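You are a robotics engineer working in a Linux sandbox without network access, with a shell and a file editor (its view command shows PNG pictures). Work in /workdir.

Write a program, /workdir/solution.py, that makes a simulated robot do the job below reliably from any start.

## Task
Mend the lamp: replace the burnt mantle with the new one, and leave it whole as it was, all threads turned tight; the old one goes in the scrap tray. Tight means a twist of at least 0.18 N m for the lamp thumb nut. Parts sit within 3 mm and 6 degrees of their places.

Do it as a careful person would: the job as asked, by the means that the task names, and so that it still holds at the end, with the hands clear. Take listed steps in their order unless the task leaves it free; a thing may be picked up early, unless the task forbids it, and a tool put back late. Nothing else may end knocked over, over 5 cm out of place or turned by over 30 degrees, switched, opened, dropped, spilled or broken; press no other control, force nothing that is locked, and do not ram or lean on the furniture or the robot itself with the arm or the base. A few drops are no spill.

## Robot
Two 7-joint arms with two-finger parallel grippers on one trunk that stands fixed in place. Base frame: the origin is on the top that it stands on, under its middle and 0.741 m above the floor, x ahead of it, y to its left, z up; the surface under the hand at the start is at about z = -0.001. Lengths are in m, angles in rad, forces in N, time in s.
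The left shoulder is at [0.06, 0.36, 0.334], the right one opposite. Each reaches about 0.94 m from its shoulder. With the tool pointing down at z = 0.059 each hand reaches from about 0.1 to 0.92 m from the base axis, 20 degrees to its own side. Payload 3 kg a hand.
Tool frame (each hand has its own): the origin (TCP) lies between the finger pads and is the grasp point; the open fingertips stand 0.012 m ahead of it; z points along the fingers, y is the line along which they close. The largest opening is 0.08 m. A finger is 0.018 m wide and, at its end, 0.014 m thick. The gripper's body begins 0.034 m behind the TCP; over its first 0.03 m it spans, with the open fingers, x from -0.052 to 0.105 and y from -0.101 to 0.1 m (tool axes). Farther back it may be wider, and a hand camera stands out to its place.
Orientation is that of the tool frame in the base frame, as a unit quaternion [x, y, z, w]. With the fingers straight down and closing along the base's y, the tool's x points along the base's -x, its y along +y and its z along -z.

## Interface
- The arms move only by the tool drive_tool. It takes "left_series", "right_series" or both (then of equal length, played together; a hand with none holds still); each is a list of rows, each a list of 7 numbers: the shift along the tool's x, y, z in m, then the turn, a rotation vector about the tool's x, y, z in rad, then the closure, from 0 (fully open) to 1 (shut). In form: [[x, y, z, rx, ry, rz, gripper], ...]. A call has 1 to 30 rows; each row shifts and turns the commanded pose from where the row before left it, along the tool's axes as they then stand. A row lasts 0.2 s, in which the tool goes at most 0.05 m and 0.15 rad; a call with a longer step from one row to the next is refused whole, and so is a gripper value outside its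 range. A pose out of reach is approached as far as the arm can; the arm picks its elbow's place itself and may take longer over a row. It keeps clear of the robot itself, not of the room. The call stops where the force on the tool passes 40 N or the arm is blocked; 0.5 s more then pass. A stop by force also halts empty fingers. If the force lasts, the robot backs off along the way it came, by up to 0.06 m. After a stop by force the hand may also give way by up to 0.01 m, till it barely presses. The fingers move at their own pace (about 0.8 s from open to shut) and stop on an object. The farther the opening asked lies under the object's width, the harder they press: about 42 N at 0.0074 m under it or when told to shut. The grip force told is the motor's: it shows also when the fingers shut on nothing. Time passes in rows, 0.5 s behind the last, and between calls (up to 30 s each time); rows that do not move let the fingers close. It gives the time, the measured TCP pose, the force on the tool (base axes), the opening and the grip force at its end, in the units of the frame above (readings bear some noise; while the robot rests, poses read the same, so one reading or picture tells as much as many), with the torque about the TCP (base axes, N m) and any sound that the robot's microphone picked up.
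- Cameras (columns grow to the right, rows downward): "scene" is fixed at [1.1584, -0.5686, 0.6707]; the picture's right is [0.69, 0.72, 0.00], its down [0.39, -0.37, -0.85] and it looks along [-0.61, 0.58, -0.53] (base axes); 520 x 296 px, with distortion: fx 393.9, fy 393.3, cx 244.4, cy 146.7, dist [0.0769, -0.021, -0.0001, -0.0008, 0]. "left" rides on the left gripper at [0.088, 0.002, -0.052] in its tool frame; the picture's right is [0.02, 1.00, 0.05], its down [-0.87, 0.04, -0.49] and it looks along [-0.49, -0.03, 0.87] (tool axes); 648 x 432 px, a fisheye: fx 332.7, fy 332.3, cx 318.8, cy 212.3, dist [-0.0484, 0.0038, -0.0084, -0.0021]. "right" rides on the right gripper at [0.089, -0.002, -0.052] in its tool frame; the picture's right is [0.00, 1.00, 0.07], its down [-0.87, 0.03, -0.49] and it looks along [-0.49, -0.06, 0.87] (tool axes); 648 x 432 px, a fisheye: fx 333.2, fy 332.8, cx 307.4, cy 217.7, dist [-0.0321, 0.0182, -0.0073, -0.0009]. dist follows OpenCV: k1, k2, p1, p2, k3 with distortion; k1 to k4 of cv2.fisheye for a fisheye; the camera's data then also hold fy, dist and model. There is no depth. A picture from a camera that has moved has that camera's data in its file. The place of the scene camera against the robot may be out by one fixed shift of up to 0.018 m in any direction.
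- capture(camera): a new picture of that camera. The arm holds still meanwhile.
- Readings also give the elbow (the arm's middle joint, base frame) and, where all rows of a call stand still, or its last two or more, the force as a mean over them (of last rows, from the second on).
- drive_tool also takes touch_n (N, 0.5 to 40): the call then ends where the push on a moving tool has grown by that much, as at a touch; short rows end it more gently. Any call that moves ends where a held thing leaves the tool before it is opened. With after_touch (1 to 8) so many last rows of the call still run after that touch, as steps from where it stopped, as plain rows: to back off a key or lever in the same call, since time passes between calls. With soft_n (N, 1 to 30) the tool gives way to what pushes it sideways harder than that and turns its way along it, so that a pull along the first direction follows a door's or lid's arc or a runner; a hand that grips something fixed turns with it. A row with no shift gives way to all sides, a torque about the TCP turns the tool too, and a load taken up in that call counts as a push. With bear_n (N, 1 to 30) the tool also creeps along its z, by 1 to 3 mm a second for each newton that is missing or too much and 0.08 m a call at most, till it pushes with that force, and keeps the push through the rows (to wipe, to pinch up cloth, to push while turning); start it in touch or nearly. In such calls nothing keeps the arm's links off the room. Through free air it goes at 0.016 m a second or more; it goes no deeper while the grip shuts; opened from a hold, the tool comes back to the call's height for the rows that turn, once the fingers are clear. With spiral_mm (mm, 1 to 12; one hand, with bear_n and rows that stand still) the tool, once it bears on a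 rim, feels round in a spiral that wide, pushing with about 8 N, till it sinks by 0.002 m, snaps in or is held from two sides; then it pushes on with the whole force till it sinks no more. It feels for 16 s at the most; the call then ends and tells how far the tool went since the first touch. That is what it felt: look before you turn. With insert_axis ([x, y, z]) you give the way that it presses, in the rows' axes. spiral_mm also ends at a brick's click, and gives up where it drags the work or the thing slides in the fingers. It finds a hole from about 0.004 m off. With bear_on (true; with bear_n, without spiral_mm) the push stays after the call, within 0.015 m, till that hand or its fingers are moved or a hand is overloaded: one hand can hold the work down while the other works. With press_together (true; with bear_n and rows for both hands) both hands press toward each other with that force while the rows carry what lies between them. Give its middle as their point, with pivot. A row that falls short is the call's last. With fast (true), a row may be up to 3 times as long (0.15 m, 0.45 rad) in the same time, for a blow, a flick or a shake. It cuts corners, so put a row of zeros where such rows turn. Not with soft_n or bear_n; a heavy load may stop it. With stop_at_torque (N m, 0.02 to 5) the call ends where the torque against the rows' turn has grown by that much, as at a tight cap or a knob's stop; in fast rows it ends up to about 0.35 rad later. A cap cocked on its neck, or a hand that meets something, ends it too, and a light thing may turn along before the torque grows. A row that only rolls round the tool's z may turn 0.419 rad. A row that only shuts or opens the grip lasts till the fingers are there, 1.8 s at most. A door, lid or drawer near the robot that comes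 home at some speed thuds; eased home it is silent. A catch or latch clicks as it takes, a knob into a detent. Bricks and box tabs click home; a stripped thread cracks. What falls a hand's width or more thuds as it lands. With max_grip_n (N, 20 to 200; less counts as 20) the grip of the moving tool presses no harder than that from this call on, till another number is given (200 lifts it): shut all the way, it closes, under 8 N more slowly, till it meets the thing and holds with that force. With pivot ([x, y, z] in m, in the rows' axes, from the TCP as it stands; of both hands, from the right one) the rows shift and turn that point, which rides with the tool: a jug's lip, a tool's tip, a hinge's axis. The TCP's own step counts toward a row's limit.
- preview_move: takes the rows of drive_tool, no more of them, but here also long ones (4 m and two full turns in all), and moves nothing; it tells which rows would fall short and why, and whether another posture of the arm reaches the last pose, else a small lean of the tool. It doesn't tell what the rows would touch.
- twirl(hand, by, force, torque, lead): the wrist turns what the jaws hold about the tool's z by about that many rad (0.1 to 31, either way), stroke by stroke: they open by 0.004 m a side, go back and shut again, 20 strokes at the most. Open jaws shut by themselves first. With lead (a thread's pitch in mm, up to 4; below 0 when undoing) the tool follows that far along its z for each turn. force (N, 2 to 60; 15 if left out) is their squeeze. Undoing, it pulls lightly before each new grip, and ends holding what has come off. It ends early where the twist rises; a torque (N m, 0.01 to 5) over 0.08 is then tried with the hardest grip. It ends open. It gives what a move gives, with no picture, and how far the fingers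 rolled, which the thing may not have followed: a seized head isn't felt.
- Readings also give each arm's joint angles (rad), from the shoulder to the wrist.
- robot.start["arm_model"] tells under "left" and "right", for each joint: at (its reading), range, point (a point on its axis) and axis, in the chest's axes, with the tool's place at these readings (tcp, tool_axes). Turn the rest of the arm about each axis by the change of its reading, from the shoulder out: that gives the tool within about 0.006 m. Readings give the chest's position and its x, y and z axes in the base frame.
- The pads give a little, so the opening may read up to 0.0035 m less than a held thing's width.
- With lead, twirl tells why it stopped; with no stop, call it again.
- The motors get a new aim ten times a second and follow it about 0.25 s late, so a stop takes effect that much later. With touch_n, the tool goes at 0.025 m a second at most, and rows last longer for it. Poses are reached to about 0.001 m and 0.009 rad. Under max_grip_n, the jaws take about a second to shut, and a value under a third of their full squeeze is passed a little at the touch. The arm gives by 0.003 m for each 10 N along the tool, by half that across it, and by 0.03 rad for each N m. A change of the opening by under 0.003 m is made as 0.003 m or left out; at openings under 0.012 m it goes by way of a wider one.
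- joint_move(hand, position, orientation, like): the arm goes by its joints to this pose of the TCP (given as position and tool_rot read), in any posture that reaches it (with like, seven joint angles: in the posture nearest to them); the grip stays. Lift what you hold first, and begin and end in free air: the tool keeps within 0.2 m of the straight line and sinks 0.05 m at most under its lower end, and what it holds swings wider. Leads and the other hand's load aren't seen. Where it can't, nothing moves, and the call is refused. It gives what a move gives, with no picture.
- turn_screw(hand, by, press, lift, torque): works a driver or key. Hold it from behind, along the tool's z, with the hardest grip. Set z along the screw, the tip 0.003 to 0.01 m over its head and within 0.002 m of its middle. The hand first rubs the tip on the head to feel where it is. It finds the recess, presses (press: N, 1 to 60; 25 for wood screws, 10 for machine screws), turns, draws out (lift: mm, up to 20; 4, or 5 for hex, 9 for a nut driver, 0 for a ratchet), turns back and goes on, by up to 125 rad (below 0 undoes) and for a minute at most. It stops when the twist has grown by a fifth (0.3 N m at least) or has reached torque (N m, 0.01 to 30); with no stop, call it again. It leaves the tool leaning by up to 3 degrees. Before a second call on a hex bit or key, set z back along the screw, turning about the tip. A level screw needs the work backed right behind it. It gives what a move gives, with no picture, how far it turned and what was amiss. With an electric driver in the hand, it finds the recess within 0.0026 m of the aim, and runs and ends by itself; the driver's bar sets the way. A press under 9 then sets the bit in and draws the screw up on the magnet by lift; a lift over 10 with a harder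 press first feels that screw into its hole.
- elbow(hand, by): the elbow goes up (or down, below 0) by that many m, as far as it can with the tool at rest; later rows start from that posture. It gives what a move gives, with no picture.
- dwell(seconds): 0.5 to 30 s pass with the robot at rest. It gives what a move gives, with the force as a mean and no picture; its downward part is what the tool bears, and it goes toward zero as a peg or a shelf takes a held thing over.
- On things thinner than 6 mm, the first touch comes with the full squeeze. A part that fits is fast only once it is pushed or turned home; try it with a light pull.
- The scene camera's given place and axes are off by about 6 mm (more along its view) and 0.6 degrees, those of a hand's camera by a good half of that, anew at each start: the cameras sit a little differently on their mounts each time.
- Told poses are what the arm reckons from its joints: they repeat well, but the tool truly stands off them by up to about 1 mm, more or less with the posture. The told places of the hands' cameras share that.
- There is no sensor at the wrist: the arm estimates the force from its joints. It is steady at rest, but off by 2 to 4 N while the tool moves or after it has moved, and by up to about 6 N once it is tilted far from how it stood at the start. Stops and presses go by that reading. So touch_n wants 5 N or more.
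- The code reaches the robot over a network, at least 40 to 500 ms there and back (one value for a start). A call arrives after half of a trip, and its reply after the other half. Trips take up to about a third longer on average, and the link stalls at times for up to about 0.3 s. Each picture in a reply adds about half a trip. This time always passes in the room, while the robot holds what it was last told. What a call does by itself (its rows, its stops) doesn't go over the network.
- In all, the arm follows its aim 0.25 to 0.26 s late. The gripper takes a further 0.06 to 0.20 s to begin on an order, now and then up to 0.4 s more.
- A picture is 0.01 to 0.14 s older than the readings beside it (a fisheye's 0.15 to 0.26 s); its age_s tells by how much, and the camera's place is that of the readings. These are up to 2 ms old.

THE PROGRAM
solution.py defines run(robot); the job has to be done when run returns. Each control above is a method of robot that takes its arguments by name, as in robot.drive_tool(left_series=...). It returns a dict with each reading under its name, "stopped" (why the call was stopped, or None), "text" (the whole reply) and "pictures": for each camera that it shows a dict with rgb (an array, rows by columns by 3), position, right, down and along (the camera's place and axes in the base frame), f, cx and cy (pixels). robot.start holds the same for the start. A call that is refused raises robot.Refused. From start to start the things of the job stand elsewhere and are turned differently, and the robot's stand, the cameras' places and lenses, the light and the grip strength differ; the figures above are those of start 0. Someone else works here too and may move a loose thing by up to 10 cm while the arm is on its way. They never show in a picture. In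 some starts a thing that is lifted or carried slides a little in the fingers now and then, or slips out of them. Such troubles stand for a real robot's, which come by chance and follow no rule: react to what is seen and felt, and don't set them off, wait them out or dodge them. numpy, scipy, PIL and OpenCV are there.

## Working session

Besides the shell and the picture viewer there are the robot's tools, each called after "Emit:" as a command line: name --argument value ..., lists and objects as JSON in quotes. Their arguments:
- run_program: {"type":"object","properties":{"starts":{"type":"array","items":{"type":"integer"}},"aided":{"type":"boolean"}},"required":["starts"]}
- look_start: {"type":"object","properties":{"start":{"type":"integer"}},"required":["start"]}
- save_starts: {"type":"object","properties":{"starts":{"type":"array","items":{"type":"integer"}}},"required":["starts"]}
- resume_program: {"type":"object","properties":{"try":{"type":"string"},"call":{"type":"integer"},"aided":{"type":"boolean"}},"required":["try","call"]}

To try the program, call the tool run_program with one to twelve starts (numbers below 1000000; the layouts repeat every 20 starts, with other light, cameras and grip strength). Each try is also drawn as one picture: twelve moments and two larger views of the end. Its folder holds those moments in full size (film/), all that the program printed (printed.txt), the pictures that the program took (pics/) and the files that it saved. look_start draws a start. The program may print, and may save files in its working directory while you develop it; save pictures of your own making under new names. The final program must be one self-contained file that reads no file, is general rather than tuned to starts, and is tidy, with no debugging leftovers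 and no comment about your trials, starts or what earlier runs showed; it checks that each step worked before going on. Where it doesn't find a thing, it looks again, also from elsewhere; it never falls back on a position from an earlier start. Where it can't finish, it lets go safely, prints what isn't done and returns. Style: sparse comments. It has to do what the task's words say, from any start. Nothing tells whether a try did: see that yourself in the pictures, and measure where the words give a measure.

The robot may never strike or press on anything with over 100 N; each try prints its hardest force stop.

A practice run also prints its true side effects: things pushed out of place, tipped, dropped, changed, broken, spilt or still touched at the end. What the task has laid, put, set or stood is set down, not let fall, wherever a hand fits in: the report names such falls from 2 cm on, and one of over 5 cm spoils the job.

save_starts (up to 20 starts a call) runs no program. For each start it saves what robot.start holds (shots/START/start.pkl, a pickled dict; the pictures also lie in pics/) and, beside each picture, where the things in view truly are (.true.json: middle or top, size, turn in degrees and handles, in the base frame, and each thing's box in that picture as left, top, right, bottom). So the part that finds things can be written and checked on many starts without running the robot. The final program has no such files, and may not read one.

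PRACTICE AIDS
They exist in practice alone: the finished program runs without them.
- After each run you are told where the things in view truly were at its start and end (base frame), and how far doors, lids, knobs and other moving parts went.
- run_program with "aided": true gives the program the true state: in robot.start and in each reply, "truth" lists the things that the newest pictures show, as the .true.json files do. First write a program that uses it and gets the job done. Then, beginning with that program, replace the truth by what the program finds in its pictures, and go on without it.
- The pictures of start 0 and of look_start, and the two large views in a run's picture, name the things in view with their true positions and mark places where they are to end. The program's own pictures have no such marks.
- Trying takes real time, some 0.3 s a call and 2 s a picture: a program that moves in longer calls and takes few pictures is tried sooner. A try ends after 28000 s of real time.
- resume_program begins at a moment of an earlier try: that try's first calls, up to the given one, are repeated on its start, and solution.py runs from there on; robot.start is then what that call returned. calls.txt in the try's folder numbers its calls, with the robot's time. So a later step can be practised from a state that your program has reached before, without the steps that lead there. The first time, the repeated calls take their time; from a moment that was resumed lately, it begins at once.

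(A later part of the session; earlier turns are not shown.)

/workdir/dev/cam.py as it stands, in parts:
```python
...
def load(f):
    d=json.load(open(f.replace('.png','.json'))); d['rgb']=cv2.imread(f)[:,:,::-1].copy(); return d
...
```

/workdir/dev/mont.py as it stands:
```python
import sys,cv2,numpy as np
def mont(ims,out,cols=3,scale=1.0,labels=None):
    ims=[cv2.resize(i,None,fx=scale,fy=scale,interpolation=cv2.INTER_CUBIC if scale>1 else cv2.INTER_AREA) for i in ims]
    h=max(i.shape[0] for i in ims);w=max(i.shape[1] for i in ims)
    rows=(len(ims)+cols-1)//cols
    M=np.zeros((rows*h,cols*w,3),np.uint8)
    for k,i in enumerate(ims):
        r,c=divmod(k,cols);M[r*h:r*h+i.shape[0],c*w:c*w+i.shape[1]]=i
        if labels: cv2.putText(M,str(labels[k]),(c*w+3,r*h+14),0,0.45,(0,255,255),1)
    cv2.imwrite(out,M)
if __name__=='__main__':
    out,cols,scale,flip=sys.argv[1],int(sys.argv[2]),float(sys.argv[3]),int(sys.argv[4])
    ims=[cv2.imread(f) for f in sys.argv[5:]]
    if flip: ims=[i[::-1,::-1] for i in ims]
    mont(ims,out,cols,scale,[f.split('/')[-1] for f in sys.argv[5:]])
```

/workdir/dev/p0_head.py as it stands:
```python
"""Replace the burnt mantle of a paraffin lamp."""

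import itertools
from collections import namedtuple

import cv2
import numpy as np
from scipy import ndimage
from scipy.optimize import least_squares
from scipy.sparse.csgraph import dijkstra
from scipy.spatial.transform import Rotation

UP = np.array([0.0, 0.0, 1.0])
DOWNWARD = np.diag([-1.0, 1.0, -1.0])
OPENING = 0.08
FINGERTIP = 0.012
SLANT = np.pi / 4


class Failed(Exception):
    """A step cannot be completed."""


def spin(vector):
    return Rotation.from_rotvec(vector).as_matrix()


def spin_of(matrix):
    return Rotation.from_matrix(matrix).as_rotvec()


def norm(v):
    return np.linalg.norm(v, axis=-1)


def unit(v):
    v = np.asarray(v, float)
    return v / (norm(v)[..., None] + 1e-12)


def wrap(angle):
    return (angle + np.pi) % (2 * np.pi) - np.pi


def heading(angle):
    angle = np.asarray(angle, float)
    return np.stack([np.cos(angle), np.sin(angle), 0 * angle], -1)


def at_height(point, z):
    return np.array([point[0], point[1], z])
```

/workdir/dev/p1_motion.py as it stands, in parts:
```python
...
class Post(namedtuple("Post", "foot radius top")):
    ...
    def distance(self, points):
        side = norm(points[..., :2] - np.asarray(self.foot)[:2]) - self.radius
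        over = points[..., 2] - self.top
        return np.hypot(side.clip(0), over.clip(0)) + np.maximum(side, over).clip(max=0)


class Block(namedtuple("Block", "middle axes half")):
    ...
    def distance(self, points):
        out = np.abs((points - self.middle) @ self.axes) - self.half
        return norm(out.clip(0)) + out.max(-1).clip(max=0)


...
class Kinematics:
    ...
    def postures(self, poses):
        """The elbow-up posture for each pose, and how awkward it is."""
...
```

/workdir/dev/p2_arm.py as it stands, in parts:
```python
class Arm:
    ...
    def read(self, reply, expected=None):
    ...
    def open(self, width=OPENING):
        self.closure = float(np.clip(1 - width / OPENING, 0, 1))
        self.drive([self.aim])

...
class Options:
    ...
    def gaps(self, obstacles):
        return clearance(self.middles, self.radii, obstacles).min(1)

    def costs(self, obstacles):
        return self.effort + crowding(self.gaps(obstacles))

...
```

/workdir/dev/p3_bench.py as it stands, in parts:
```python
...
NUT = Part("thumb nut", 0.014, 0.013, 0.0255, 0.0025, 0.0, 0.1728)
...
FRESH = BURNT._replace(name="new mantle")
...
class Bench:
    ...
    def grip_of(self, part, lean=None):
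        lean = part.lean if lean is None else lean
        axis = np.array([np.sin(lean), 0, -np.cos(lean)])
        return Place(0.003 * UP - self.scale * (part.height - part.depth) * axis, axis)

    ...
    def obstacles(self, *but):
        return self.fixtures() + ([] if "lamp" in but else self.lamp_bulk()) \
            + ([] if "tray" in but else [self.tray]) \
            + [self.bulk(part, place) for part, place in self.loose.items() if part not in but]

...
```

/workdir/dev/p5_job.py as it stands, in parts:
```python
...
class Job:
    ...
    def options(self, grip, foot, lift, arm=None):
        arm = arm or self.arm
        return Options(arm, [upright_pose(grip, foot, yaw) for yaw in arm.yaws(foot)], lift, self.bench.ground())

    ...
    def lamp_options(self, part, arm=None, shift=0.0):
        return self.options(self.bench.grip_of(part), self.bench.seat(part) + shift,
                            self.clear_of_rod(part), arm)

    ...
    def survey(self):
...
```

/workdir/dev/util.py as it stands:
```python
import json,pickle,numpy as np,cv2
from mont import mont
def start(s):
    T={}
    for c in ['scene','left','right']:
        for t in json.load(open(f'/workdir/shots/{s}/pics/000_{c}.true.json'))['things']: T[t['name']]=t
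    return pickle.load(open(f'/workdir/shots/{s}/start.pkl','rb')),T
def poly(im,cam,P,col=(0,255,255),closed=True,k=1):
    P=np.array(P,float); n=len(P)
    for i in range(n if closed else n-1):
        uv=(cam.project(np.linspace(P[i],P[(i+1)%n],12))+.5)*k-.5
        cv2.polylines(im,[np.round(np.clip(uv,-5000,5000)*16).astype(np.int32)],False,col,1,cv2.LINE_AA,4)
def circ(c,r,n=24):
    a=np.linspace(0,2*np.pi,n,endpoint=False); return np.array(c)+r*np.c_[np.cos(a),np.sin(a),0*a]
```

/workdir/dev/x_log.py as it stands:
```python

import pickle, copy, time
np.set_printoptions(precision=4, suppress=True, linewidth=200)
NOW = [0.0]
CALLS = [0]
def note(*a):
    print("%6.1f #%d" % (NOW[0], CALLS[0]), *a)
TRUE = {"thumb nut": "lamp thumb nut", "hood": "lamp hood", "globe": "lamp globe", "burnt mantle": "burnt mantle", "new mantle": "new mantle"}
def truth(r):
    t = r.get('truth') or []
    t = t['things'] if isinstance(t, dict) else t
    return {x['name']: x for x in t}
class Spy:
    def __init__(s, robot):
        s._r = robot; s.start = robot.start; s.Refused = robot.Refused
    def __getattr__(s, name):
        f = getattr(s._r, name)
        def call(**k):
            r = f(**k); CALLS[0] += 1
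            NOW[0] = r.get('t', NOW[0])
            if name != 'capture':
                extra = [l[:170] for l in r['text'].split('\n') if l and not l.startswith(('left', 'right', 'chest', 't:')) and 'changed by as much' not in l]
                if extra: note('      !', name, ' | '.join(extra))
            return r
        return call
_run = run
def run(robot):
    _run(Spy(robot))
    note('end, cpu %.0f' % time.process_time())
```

Emit:
run_program --starts '[100,101,102,103,104,105,106,107,108,109,110,119]' --aided true

```text
start 100: the program ran to its end; ended at 58 s after 23 calls; force stops 0; side effects: none; picture: runs/013_start100/film.png
truly, at the start (base frame, m): paraffin lamp middle [0.543, 0.052, 0.09], turned 66.0 degrees; new mantle middle [0.633, -0.098, 0.019], turned -12.0 degrees; lamp globe middle [0.54, 0.044, 0.111], turned 66.0 degrees; lamp hood middle [0.54, 0.044, 0.156], turned 66.0 degrees; lamp thumb nut middle [0.54, 0.044, 0.179], turned 66.0 degrees; burnt mantle middle [0.54, 0.044, 0.112], turned 66.0 degrees; scrap top [0.836, 0.051, 0.002], turned -8.0 degrees; leaflet middle [0.518, 0.32, 0.141], turned 0.0 degrees
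truly, at the end (base frame, m): paraffin lamp middle [0.543, 0.052, 0.09], turned 66.0 degrees; new mantle middle [0.633, -0.098, 0.019], turned -12.0 degrees; lamp globe middle [0.54, 0.044, 0.111], turned 66.0 degrees; lamp hood middle [0.54, 0.044, 0.156], turned 66.0 degrees; lamp thumb nut middle [0.54, 0.044, 0.179], turned 66.0 degrees; burnt mantle middle [0.54, 0.044, 0.112], turned 66.0 degrees; scrap top [0.836, 0.051, 0.002], turned -8.0 degrees; leaflet middle [0.518, 0.32, 0.141], turned 0.0 degrees; scrap tray middle [0.836, 0.051, 0.012], turned -8.0 degrees

start 101: the program ran to its end; ended at 52 s after 23 calls; force stops 1, the hardest at 57 N; side effects: none; picture: runs/013_start101/film.png
truly, at the start (base frame, m): paraffin lamp middle [0.462, -0.045, 0.1], turned 136.0 degrees; new mantle middle [0.596, -0.027, 0.022], turned 108.0 degrees; lamp globe middle [0.468, -0.051, 0.122], turned 136.0 degrees; lamp hood middle [0.468, -0.051, 0.171], turned 136.0 degrees; lamp thumb nut middle [0.468, -0.051, 0.197], turned -2.0 degrees; scrap top [0.205, -0.068, 0.004], turned 160.0 degrees; leaflet middle [0.429, -0.332, 0.127], turned 170.0 degrees
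truly, at the end (base frame, m): paraffin lamp middle [0.462, -0.045, 0.1], turned 136.0 degrees; new mantle middle [0.596, -0.027, 0.022], turned 108.0 degrees; lamp globe middle [0.468, -0.051, 0.122], turned 136.0 degrees; lamp hood middle [0.468, -0.051, 0.171], turned 136.0 degrees; lamp thumb nut middle [0.468, -0.051, 0.197], turned -2.0 degrees; burnt mantle middle [0.468, -0.051, 0.123], turned 136.0 degrees; scrap top [0.205, -0.068, 0.004], turned 160.0 degrees; leaflet middle [0.429, -0.332, 0.127], turned 170.0 degrees; scrap tray middle [0.205, -0.068, 0.013], turned 160.0 degrees

start 102: the program ran to its end; ended at 55 s after 23 calls; force stops 1, the hardest at 64 N; side effects: none; picture: runs/013_start102/film.png
truly, at the start (base frame, m): paraffin lamp middle [0.468, 0.099, 0.096], turned -178.0 degrees; new mantle middle [0.73, -0.014, 0.02], turned 75.0 degrees; lamp globe middle [0.477, 0.099, 0.118], turned -178.0 degrees; lamp hood middle [0.477, 0.099, 0.166], turned -178.0 degrees; lamp thumb nut middle [0.477, 0.099, 0.191], turned -178.0 degrees; burnt mantle middle [0.477, 0.099, 0.119], turned -178.0 degrees; scrap top [0.287, -0.048, 0.001], turned 177.0 degrees; leaflet middle [0.57, -0.214, 0.133], turned -180.0 degrees
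truly, at the end (base frame, m): paraffin lamp middle [0.468, 0.099, 0.096], turned -178.0 degrees; new mantle middle [0.73, -0.014, 0.02], turned 75.0 degrees; lamp globe middle [0.477, 0.099, 0.118], turned -178.0 degrees; lamp hood middle [0.477, 0.099, 0.166], turned -178.0 degrees; lamp thumb nut middle [0.477, 0.099, 0.191], turned -178.0 degrees; burnt mantle middle [0.477, 0.099, 0.119], turned -178.0 degrees; scrap top [0.287, -0.048, 0.001], turned 177.0 degrees; scrap tray middle [0.287, -0.048, 0.011], turned 177.0 degrees; leaflet middle [0.57, -0.214, 0.133], turned -180.0 degrees

start 103: the program ran to its end; ended at 53 s after 23 calls; force stops 0; side effects: none; picture: runs/013_start103/film.png
truly, at the start (base frame, m): paraffin lamp middle [0.392, -0.011, 0.095], turned 176.0 degrees; new mantle middle [0.613, 0.069, 0.014], turned -168.0 degrees; lamp globe middle [0.401, -0.012, 0.119], turned 176.0 degrees; lamp hood middle [0.401, -0.012, 0.17], turned 176.0 degrees; lamp thumb nut middle [0.401, -0.012, 0.198], turned 0.0 degrees; burnt mantle middle [0.401, -0.012, 0.12], turned 176.0 degrees; scrap top [0.144, -0.029, -0.006], turned 129.0 degrees; leaflet middle [0.431, -0.354, 0.126], turned 138.0 degrees
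truly, at the end (base frame, m): paraffin lamp middle [0.392, -0.011, 0.095], turned 176.0 degrees; new mantle middle [0.613, 0.069, 0.014], turned -168.0 degrees; lamp globe middle [0.401, -0.012, 0.119], turned 176.0 degrees; lamp hood middle [0.401, -0.012, 0.17], turned 176.0 degrees; lamp thumb nut middle [0.401, -0.012, 0.198], turned 0.0 degrees; burnt mantle middle [0.401, -0.012, 0.12], turned 176.0 degrees; scrap top [0.144, -0.029, -0.006], turned 129.0 degrees; scrap tray middle [0.144, -0.029, 0.003], turned 129.0 degrees; leaflet middle [0.431, -0.354, 0.126], turned 138.0 degrees

start 104: the program ran to its end; ended at 57 s after 23 calls; force stops 0; side effects: none; picture: runs/013_start104/film.png
truly, at the start (base frame, m): paraffin lamp middle [0.509, -0.009, 0.085], turned 50.0 degrees; new mantle middle [0.336, -0.075, 0.014], turned 2.0 degrees; lamp globe middle [0.504, -0.016, 0.106], turned 50.0 degrees; lamp hood middle [0.504, -0.016, 0.151], turned 50.0 degrees; lamp thumb nut middle [0.504, -0.016, 0.174], turned 50.0 degrees; burnt mantle middle [0.504, -0.016, 0.107], turned 50.0 degrees; scrap top [0.714, 0.15, -0.003], turned 10.0 degrees; leaflet middle [0.384, 0.313, 0.135], turned 27.0 degrees; scrap tray middle [0.714, 0.15, 0.006], turned 10.0 degrees
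truly, at the end (base frame, m): paraffin lamp middle [0.509, -0.009, 0.085], turned 50.0 degrees; new mantle middle [0.336, -0.075, 0.014], turned 2.0 degrees; lamp globe middle [0.504, -0.016, 0.106], turned 50.0 degrees; lamp hood middle [0.504, -0.016, 0.151], turned 50.0 degrees; lamp thumb nut middle [0.504, -0.016, 0.174], turned 50.0 degrees; burnt mantle middle [0.504, -0.016, 0.107], turned 50.0 degrees; scrap top [0.714, 0.15, -0.003], turned 10.0 degrees; scrap tray middle [0.714, 0.15, 0.006], turned 10.0 degrees; leaflet middle [0.384, 0.313, 0.135], turned 27.0 degrees

start 105: the program ran to its end; ended at 57 s after 23 calls; force stops 0; side effects: none; picture: runs/013_start105/film.png
truly, at the start (base frame, m): paraffin lamp middle [0.567, -0.095, 0.102], turned -9.0 degrees; new mantle middle [0.48, -0.238, 0.021], turned -19.0 degrees; lamp globe middle [0.557, -0.094, 0.126], turned -9.0 degrees; lamp hood middle [0.557, -0.094, 0.177], turned -9.0 degrees; lamp thumb nut middle [0.557, -0.094, 0.204], turned -171.0 degrees; burnt mantle middle [0.557, -0.094, 0.127], turned -9.0 degrees; scrap top [0.756, 0.087, 0.001], turned 5.0 degrees; leaflet middle [0.386, 0.168, 0.123], turned 26.0 degrees; scrap tray middle [0.756, 0.087, 0.011], turned 5.0 degrees
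truly, at the end (base frame, m): paraffin lamp middle [0.567, -0.095, 0.102], turned -9.0 degrees; new mantle middle [0.48, -0.238, 0.021], turned -19.0 degrees; lamp globe middle [0.557, -0.094, 0.126], turned -9.0 degrees; lamp hood middle [0.557, -0.094, 0.177], turned -9.0 degrees; lamp thumb nut middle [0.557, -0.094, 0.204], turned -171.0 degrees; burnt mantle middle [0.557, -0.094, 0.127], turned -9.0 degrees; scrap top [0.756, 0.087, 0.001], turned 5.0 degrees; leaflet middle [0.386, 0.168, 0.123], turned 26.0 degrees; scrap tray middle [0.756, 0.087, 0.011], turned 5.0 degrees

start 106: the program ran to its end; ended at 59 s after 23 calls; force stops 1, the hardest at 53 N; side effects: none; picture: runs/013_start106/film.png
truly, at the start (base frame, m): paraffin lamp middle [0.374, 0.032, 0.091], turned 114.0 degrees; new mantle middle [0.654, -0.037, 0.015], turned -120.0 degrees; lamp globe middle [0.378, 0.024, 0.114], turned 114.0 degrees; lamp hood middle [0.378, 0.024, 0.162], turned 114.0 degrees; lamp thumb nut middle [0.378, 0.024, 0.188], turned -51.0 degrees; burnt mantle middle [0.378, 0.024, 0.115], turned 114.0 degrees; scrap top [0.146, -0.045, -0.003], turned 172.0 degrees; leaflet middle [0.444, -0.293, 0.135], turned 178.0 degrees
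truly, at the end (base frame, m): paraffin lamp middle [0.374, 0.032, 0.091], turned 114.0 degrees; new mantle middle [0.654, -0.037, 0.015], turned -120.0 degrees; lamp globe middle [0.378, 0.024, 0.114], turned 114.0 degrees; lamp hood middle [0.378, 0.024, 0.162], turned 114.0 degrees; lamp thumb nut middle [0.378, 0.024, 0.188], turned -51.0 degrees; burnt mantle middle [0.378, 0.024, 0.115], turned 114.0 degrees; scrap tray middle [0.146, -0.045, 0.006], turned 172.0 degrees; leaflet middle [0.444, -0.293, 0.135], turned 178.0 degrees

start 107: the program ran to its end; ended at 55 s after 23 calls; force stops 0; side effects: none; picture: runs/013_start107/film.png
truly, at the start (base frame, m): paraffin lamp middle [0.499, -0.076, 0.101], turned -159.0 degrees; new mantle middle [0.627, 0.108, 0.021], turned 90.0 degrees; lamp globe middle [0.508, -0.073, 0.124], turned -159.0 degrees; lamp hood middle [0.508, -0.073, 0.174], turned -159.0 degrees; lamp thumb nut middle [0.508, -0.073, 0.2], turned -159.0 degrees; burnt mantle middle [0.508, -0.073, 0.125], turned -159.0 degrees; scrap top [0.325, -0.034, 0.001], turned -179.0 degrees; leaflet middle [0.637, -0.29, 0.134], turned 174.0 degrees
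truly, at the end (base frame, m): paraffin lamp middle [0.499, -0.076, 0.101], turned -159.0 degrees; new mantle middle [0.627, 0.108, 0.021], turned 90.0 degrees; lamp globe middle [0.508, -0.073, 0.124], turned -159.0 degrees; lamp hood middle [0.508, -0.073, 0.174], turned -159.0 degrees; lamp thumb nut middle [0.508, -0.073, 0.2], turned -159.0 degrees; burnt mantle middle [0.508, -0.073, 0.125], turned -159.0 degrees; scrap top [0.325, -0.034, 0.001], turned -179.0 degrees; leaflet middle [0.637, -0.29, 0.134], turned 174.0 degrees; scrap tray middle [0.325, -0.034, 0.011], turned -179.0 degrees

start 108: the program ran to its end; ended at 50 s after 23 calls; force stops 0; side effects: none; picture: runs/013_start108/film.png
truly, at the start (base frame, m): paraffin lamp middle [0.43, -0.09, 0.094], turned 152.0 degrees; new mantle middle [0.55, -0.083, 0.016], turned -137.0 degrees; lamp globe middle [0.438, -0.095, 0.117], turned 152.0 degrees; lamp hood middle [0.438, -0.095, 0.165], turned 152.0 degrees; lamp thumb nut middle [0.438, -0.095, 0.191], turned -10.0 degrees; burnt mantle middle [0.438, -0.095, 0.118], turned 152.0 degrees; scrap top [0.212, -0.024, -0.003], turned 147.0 degrees; leaflet middle [0.455, -0.325, 0.135], turned 174.0 degrees
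truly, at the end (base frame, m): paraffin lamp middle [0.43, -0.09, 0.094], turned 152.0 degrees; new mantle middle [0.55, -0.083, 0.016], turned -137.0 degrees; lamp globe middle [0.438, -0.095, 0.117], turned 152.0 degrees; lamp hood middle [0.438, -0.095, 0.165], turned 152.0 degrees; lamp thumb nut middle [0.438, -0.095, 0.191], turned -10.0 degrees; burnt mantle middle [0.438, -0.095, 0.118], turned 152.0 degrees; scrap top [0.212, -0.024, -0.003], turned 147.0 degrees; leaflet middle [0.455, -0.325, 0.135], turned 174.0 degrees; scrap tray middle [0.212, -0.024, 0.007], turned 147.0 degrees

start 109: the program ran to its end; ended at 49 s after 23 calls; force stops 1, the hardest at 71 N; side effects: none; picture: runs/013_start109/film.png
truly, at the start (base frame, m): paraffin lamp middle [0.588, -0.048, 0.1], turned -141.0 degrees; new mantle middle [0.679, 0.136, 0.019], turned -26.0 degrees; lamp globe middle [0.596, -0.042, 0.123], turned -141.0 degrees; lamp hood middle [0.596, -0.042, 0.173], turned -141.0 degrees; lamp thumb nut middle [0.596, -0.042, 0.201], turned 22.0 degrees; burnt mantle middle [0.596, -0.042, 0.124], turned -141.0 degrees; scrap top [0.301, -0.038, 0.0], turned 169.0 degrees; leaflet middle [0.572, -0.306, 0.129], turned 170.0 degrees
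truly, at the end (base frame, m): paraffin lamp middle [0.588, -0.048, 0.1], turned -141.0 degrees; new mantle middle [0.679, 0.136, 0.019], turned -26.0 degrees; lamp globe middle [0.596, -0.042, 0.123], turned -141.0 degrees; lamp hood middle [0.596, -0.042, 0.173], turned -141.0 degrees; lamp thumb nut middle [0.596, -0.042, 0.201], turned 22.0 degrees; burnt mantle middle [0.596, -0.042, 0.124], turned -141.0 degrees; scrap top [0.301, -0.038, 0.0], turned 169.0 degrees; leaflet middle [0.572, -0.306, 0.129], turned 170.0 degrees; scrap tray middle [0.301, -0.038, 0.01], turned 169.0 degrees

start 110: the program ran to its end; ended at 57 s after 23 calls; force stops 0; side effects: none; picture: runs/013_start110/film.png
truly, at the start (base frame, m): paraffin lamp middle [0.284, 0.257, 0.086], turned -144.0 degrees; new mantle middle [0.302, 0.143, 0.014], turned -25.0 degrees; lamp globe middle [0.291, 0.262, 0.107], turned -144.0 degrees; lamp hood middle [0.291, 0.262, 0.153], turned -144.0 degrees; lamp thumb nut middle [0.291, 0.262, 0.177], turned -2.0 degrees; burnt mantle middle [0.291, 0.262, 0.108], turned -144.0 degrees; scrap top [0.386, -0.049, -0.003], turned -94.0 degrees; leaflet middle [0.566, 0.192, 0.13], turned -66.0 degrees
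truly, at the end (base frame, m): paraffin lamp middle [0.284, 0.257, 0.086], turned -144.0 degrees; new mantle middle [0.302, 0.143, 0.014], turned -25.0 degrees; lamp globe middle [0.291, 0.262, 0.107], turned -144.0 degrees; lamp hood middle [0.291, 0.262, 0.153], turned -144.0 degrees; lamp thumb nut middle [0.291, 0.262, 0.177], turned -2.0 degrees; burnt mantle middle [0.291, 0.262, 0.108], turned -144.0 degrees; scrap top [0.386, -0.049, -0.003], turned -94.0 degrees; leaflet middle [0.566, 0.192, 0.13], turned -66.0 degrees; scrap tray middle [0.386, -0.049, 0.006], turned -94.0 degrees

start 119: the program ran to its end; ended at 75 s after 29 calls; force stops 0; side effects: none; picture: runs/013_start119/film.png
truly, at the start (base frame, m): paraffin lamp middle [0.188, 0.129, 0.085], turned -62.0 degrees; new mantle middle [0.067, 0.24, 0.013], turned 2.0 degrees; lamp globe middle [0.184, 0.137, 0.106], turned -62.0 degrees; lamp hood middle [0.184, 0.137, 0.151], turned -62.0 degrees; lamp thumb nut middle [0.184, 0.137, 0.175], turned -73.0 degrees; burnt mantle middle [0.184, 0.137, 0.107], turned -62.0 degrees; scrap top [0.349, -0.1, -0.004], turned -92.0 degrees; leaflet middle [0.572, 0.272, 0.122], turned -104.0 degrees
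truly, at the end (base frame, m): paraffin lamp middle [0.188, 0.129, 0.085], turned -62.0 degrees; new mantle middle [0.067, 0.24, 0.013], turned 2.0 degrees; lamp globe middle [0.184, 0.137, 0.106], turned -62.0 degrees; lamp hood middle [0.184, 0.137, 0.151], turned -62.0 degrees; lamp thumb nut middle [0.184, 0.137, 0.175], turned -73.0 degrees; scrap top [0.349, -0.1, -0.004], turned -92.0 degrees; scrap tray middle [0.349, -0.1, 0.006], turned -92.0 degrees; leaflet middle [0.572, 0.272, 0.122], turned -104.0 degrees
```

```bash
cd /workdir; cat runs/013_start119/notes.txt
```

```text
  13.0 #8 scale 1.007 [ 0.184  0.137 -0.007]
  13.0 #8 plan left [0.052 0.03  0.   ] 52.6 128.4
  13.0 #8 plan left [0.06 0.   0.  ] 52.6 19.5
  13.0 #8 plan left [-0.   -0.06  0.  ] 52.7 2.8
  13.0 #8 plan right [-0.03  -0.052  0.   ] 43.5 66.1
  13.0 #8 plan right [-0.   -0.06  0.  ] 43.5 10.1
  13.0 #8 plan right [-0.   -0.11  0.  ] 44.0 3.6
  34.9 #9 travel [0.184  0.137  0.2266] yaw -0.43 gap 0.001 2
  42.3 #12 travel [0.184  0.137  0.2266] yaw 1.27 gap 0.001 2
  45.2 #13    ASTRAY [0.1994 0.1987 0.2653] [ 1.11   0.157  0.222  2.053 -0.042  0.937  1.332] [ 1.3268  0.2797 -0.      1.781  -0.0015  1.0808  0.9041] None
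  45.2 #13 travel [0.184  0.137  0.2266] yaw 1.27 gap 0.001 2
  50.5 #16 travel [0.184  0.137  0.2266] yaw 2.97 gap 0.001 2
  56.7 #19 travel [0.184  0.137  0.2266] yaw 4.67 gap 0.001 2
  63.0 #22 travel [0.1861 0.1374 0.2207] yaw 0.17 gap 0.002 2
  73.8 #25 end, cpu 20
```

```bash
cd /workdir; for s in 101 102 106 109; do grep -v plan runs/013_start$s/notes.txt | grep -B2 -A1 -m1 '!' | cut -c1-420; echo; done; grep -c "stops so far" runs/011_start1/printed.txt; grep -m1 "stops so far" runs/011_start1/printed.txt | cut -c1-400; grep -h ASTRAY runs/013*/notes.txt | cut -c1-250
```

```text
  10.0 #8 scale 1.089 [ 0.468 -0.051  0.   ]
  29.0 #9       ! joint_move stops so far: 1, the hardest at 57 N | stopped (right hand): the force on the tool passed its limit at 57 N (the readings are from after the stop); the commanded pose is now the measured one
  29.0 #9 travel [ 0.468  -0.051   0.2486] yaw 0.96 gap 0.032 1

  11.7 #8 scale 1.071 [ 0.477  0.099 -0.002]
  31.5 #9       ! joint_move stops so far: 1, the hardest at 64 N | stopped (right hand): the force on the tool passed its limit at 64 N (the readings are from after the stop); the commanded pose is now the measured one
  31.5 #9 travel [0.477  0.099  0.2433] yaw -3.91 gap 0.032 1

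  11.9 #8 scale 1.075 [ 0.378  0.024 -0.007]
  32.0 #9       ! joint_move stops so far: 1, the hardest at 53 N | stopped (right hand): the force on the tool passed its limit at 53 N (the readings are from after the stop); the commanded pose is now the measured one
  32.0 #9 travel [0.378  0.024  0.2391] yaw 0.94 gap 0.032 1

  11.1 #8 scale 1.128 [ 0.596 -0.042 -0.004]
  29.4 #9       ! joint_move stops so far: 1, the hardest at 71 N | stopped (right hand): the force on the tool passed its limit at 71 N (the readings are from after the stop); the commanded pose is now the measured one
  29.4 #9 travel [ 0.596 -0.042  0.252] yaw -3.99 gap 0.032 1

69
  13.5 #5       ! drive_tool stops so far: 1, the hardest at 69 N | stopped in row 9 (right hand): the force on the tool passed its limit at 69 N (the readings are from after the stop); the commanded pose is now the measured one
  45.2 #13    ASTRAY [0.1994 0.1987 0.2653] [ 1.11   0.157  0.222  2.053 -0.042  0.937  1.332] [ 1.3268  0.2797 -0.      1.781  -0.0015  1.0808  0.9041] None
```

```bash
cd /workdir; ls runs/013_start109/pics/*.png runs/013_start109/film | xargs -n1 basename | tr '\n' ' '; python3 dev/mont.py v/a.png 3 1.0 0 runs/013_start109/film/08*.png $(ls runs/013_start109/pics/*.png | sed -n '4,8p')
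```

```text
000_left.png 000_right.png 000_scene.png 004_left.png 005_right.png 008_left.png 009_right.png 013_left.png 017_left.png 021_left.png 024_left.png 028_left.png film: 00_0s.png 01_7s.png 02_7s.png 03_29s.png 04_29s.png 05_35s.png 06_35s.png 07_41s.png 08_41s.png 09_47s.png 10_47s.png 11_49s.png 
```

View /workdir/v/a.png

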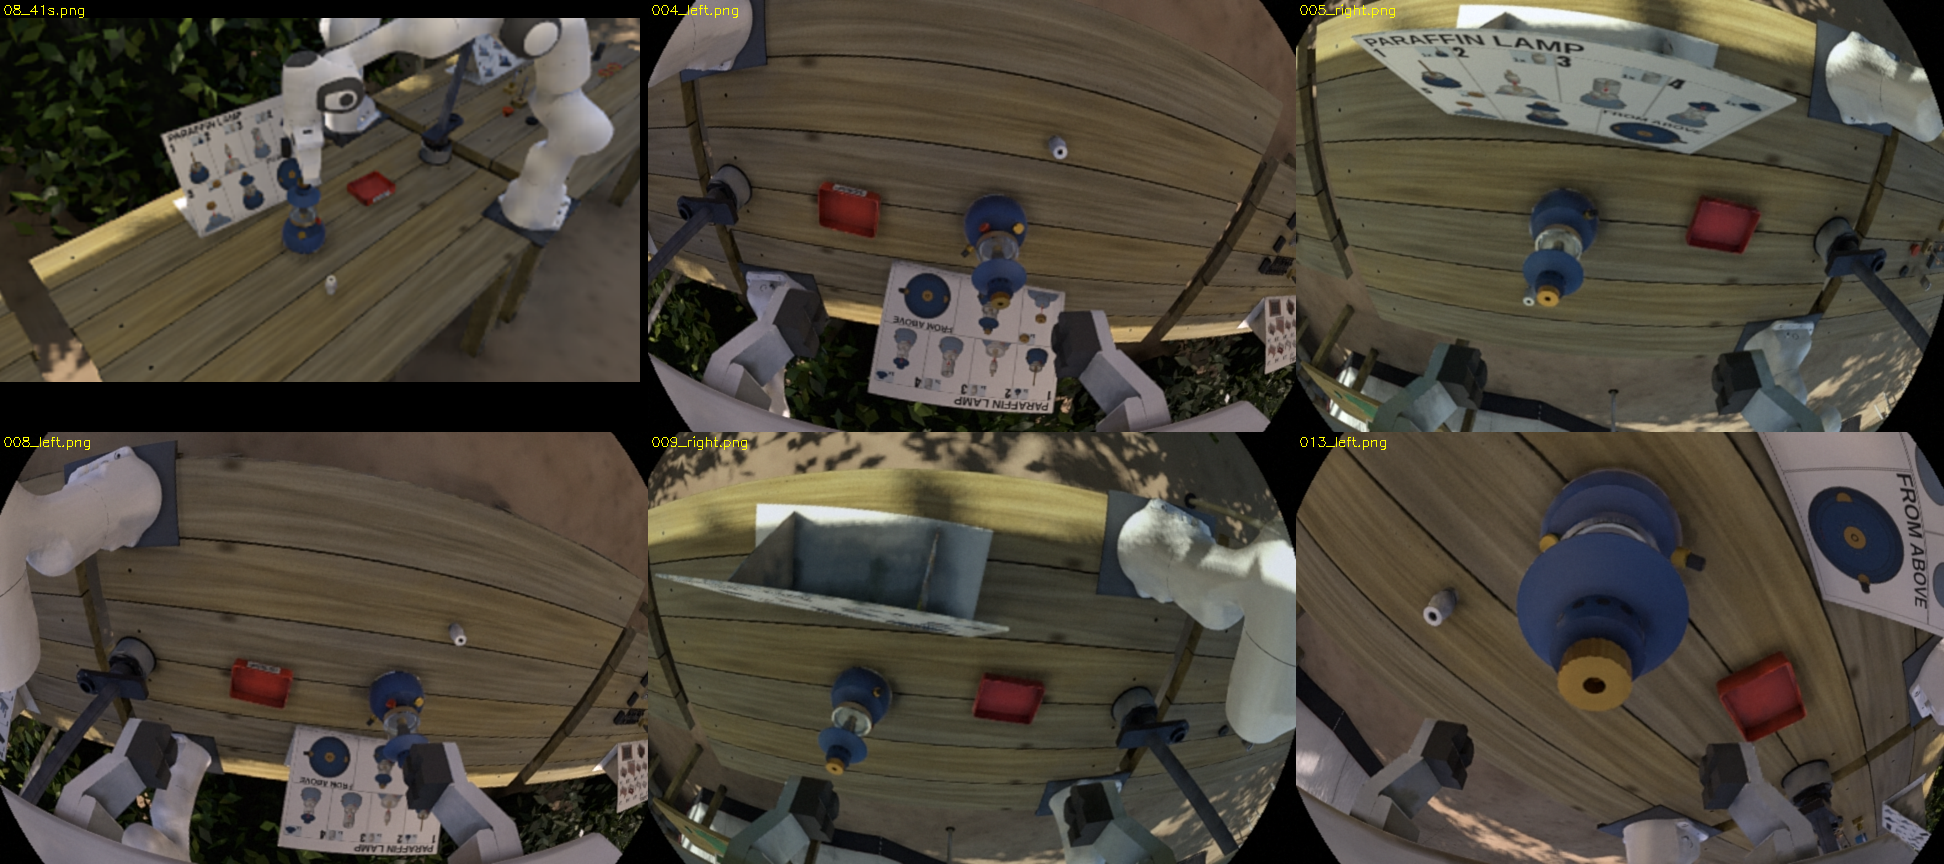

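```bash
cd /workdir/dev && cat > t19.py <<'E'
exec(''.join(open(f).read() for f in 'p0_head.py p1_motion.py p2_arm.py p3_bench.py p5_job.py x_log.py x_aided.py'.split()))
from util import *
import types,os
np.set_printoptions(precision=2)
os.chdir('/tmp')
d,T=start(19); rb=types.SimpleNamespace(start=d); J=Job(rb); J.eyes.T=T; J.eyes.survey([]); b=J.bench
def who(O,i,obs):
    out=[]
    for k,o in enumerate(obs):
        g=(o.distance(O.middles[i])-O.radii)
        if g.min()<0.025: out.append('%d:s%d:%.3f'%(k,g.min(0).argmin(),g.min()))
    return out
O=J.lamp_options(NUT,J.arms[1]); print(O.gaps(b.obstacles('lamp')), who(O,10,b.obstacles('lamp')))
b.fitted=[]
for arm in J.arms:
  for lean in (SLANT,0.55,0.3,0,-0.25):
    O=J.options(b.grip_of(FRESH,lean),b.loose[FRESH].foot,0.1,arm)
    for but in ((FRESH,),(FRESH,'lamp')):
        obs=b.obstacles(*but); c=O.costs(obs); i=c.argmin()
        print(arm.hand,'%.2f'%lean,len(but),'%.1f'%c[i],'yaw %.1f'%O.poses[i].yaw,arm.kin.postures([O.poses[i]])[0],who(O,i,obs))
E
python3 t19.py; cd ..;  python3 dev/mont.py v/a.png 3 1.0 0 runs/013_start119/film/08*.png $(ls runs/013_start119/pics/*.png | sed -n '4,8p')
```

```text
   0.0 #0 scale 1.007 [ 0.18  0.14 -0.01]
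[0. 0. 0. 0. 0. 0. 0. 0. 0. 0. 0. 0. 0. 0. 0. 0. 0. 0. 0. 0. 0. 0. 0. 0. 0. 0. 0. 0. 0. 0. 0. 0. 0. 0. 0. 0. 0. 0. 0.] ['2:s31:0.001']
left 0.79 1 54.5 yaw -1.3 [[ 1.42  0.23 -0.01  2.99  0.17  0.71 -0.02]] ['6:s20:0.003', '7:s4:0.005', '8:s18:0.004', '9:s27:-0.000', '10:s27:0.005']
left 0.79 2 40.9 yaw -1.6 [[ 1.53  0.23  0.    2.98 -0.03  0.71  0.  ]] ['2:s25:0.018', '6:s20:0.003', '7:s2:0.006']
left 0.55 1 304.3 yaw -1.0 [[ 1.45  0.09 -0.    3.04  0.57  0.46 -0.1 ]] ['3:s6:0.023', '8:s22:-0.004', '9:s16:0.000', '10:s19:-0.005']
left 0.55 2 234.8 yaw -1.4 [[ 1.5   0.09  0.    3.04  0.11  0.45 -0.02]] []
left 0.30 1 382.7 yaw -4.3 [[ 1.12  0.04  0.35  3.04 -2.83  0.39  0.05]] ['6:s25:-0.012', '8:s0:-0.009', '9:s6:0.015']
left 0.30 2 382.7 yaw -4.3 [[ 1.12  0.04  0.35  3.04 -2.83  0.39  0.05]] ['6:s25:-0.012']
left 0.00 1 897.2 yaw -4.1 [[ 1.51 -1.73 -0.    3.04 -0.    1.18 -2.6 ]] ['6:s22:0.005']
left 0.00 2 897.2 yaw -4.1 [[ 1.51 -1.73 -0.    3.04 -0.    1.18 -2.6 ]] ['6:s22:0.005']
left -0.25 1 373.5 yaw -2.0 [[ 1.87  0.08 -0.27  3.04  2.79  0.35 -3.19]] ['6:s25:-0.011', '8:s5:-0.006', '9:s18:-0.014', '10:s19:0.012']
left -0.25 2 363.3 yaw -2.0 [[ 1.87  0.08 -0.27  3.04  2.79  0.35 -3.19]] ['6:s25:-0.011']
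right 0.79 1 48.5 yaw -0.3 [[1.33 0.71 0.09 1.95 1.22 0.77 0.7 ]] ['6:s4:-0.010', '7:s4:0.001', '8:s22:0.005', '9:s26:0.001', '10:s28:-0.003']
right 0.79 2 31.6 yaw -0.5 [[1.34 0.69 0.11 2.   1.38 0.68 0.68]] ['2:s35:0.025', '6:s4:-0.004', '7:s4:0.001']
right 0.55 1 32.8 yaw -0.5 [[1.38 0.66 0.14 2.02 1.09 0.47 0.98]] ['2:s34:0.006', '6:s4:-0.005', '7:s4:0.002', '8:s22:0.006', '10:s24:0.007']
right 0.55 2 32.8 yaw -0.5 [[1.38 0.66 0.14 2.02 1.09 0.47 0.98]] ['2:s34:0.006', '6:s4:-0.005', '7:s4:0.002']
right 0.30 1 70.9 yaw -0.5 [[1.44 0.65 0.11 2.05 0.58 0.37 1.48]] ['2:s32:-0.010', '6:s18:-0.016', '7:s4:0.002', '8:s22:0.020']
right 0.30 2 70.9 yaw -0.5 [[1.44 0.65 0.11 2.05 0.58 0.37 1.48]] ['2:s32:-0.010', '6:s18:-0.016', '7:s4:0.002']
right 0.00 1 129.9 yaw 3.9 [[ 1.56  0.66  0.    1.99  0.    0.49 -2.3 ]] ['2:s32:-0.028', '6:s26:-0.027', '7:s0:0.002', '8:s18:0.005', '9:s18:0.011']
right 0.00 2 129.9 yaw 3.9 [[ 1.56  0.66  0.    1.99  0.    0.49 -2.3 ]] ['2:s32:-0.028', '6:s26:-0.027', '7:s0:0.002']
right -0.25 1 85.7 yaw 2.7 [[ 1.46  0.65  0.09  2.04  0.47  0.38 -1.56]] ['2:s32:-0.014', '6:s6:-0.019', '7:s0:0.002', '8:s20:-0.017', '9:s20:-0.000']
right -0.25 2 85.7 yaw 2.7 [[ 1.46  0.65  0.09  2.04  0.47  0.38 -1.56]] ['2:s32:-0.014', '6:s6:-0.019', '7:s0:0.002']
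```

View /workdir/v/a.png

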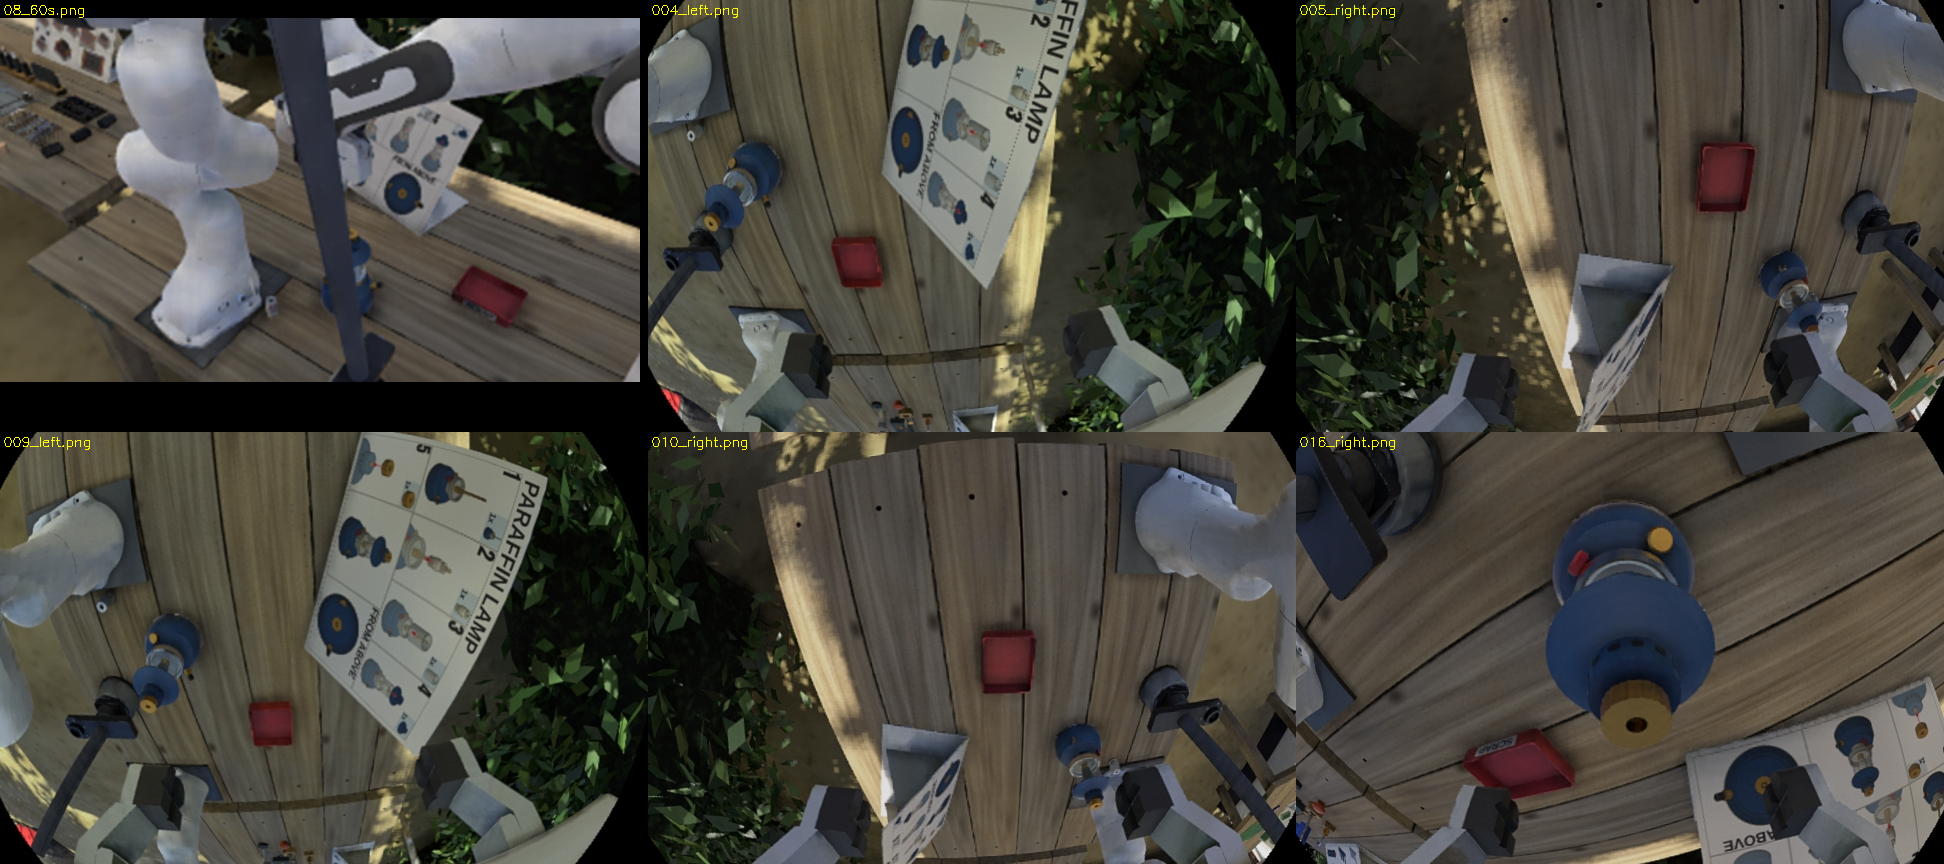

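```bash
cd /workdir/dev && cat > t_mast.py <<'E'
from util import *; from cam import *
import glob
ims=[]
fs=['/workdir/shots/19/pics/000_scene.png','/workdir/shots/17/pics/000_scene.png','/workdir/runs/013_start119/pics/000_scene.png','/workdir/runs/013_start119/pics/009_left.png','/workdir/runs/013_start119/pics/010_right.png','/workdir/runs/005_start0/pics/077_left.png']
for f in fs:
    c=Cam(load(f)); im=cv2.imread(f)
    for z in (0.1,0.2,0.3,0.4,0.5,0.6):
        poly(im,c,circ([0,0,z],0.022))
    for y in (-.36,.36):
        for r,z in ((0.09,0.01),(0.075,0.05),(0.06,0.14)): poly(im,c,circ([0.06,y,z],r),(0,255,0))
        poly(im,c,[[0.06+a,y+b,0] for a,b in ((-.14,-.1),(.1,-.1),(.1,.1),(-.14,.1))],(0,0,255))
    ims.append(im)
mont(ims,'/workdir/v/a.png',3)
E
python3 t_mast.py
```

```text
(no output)
```

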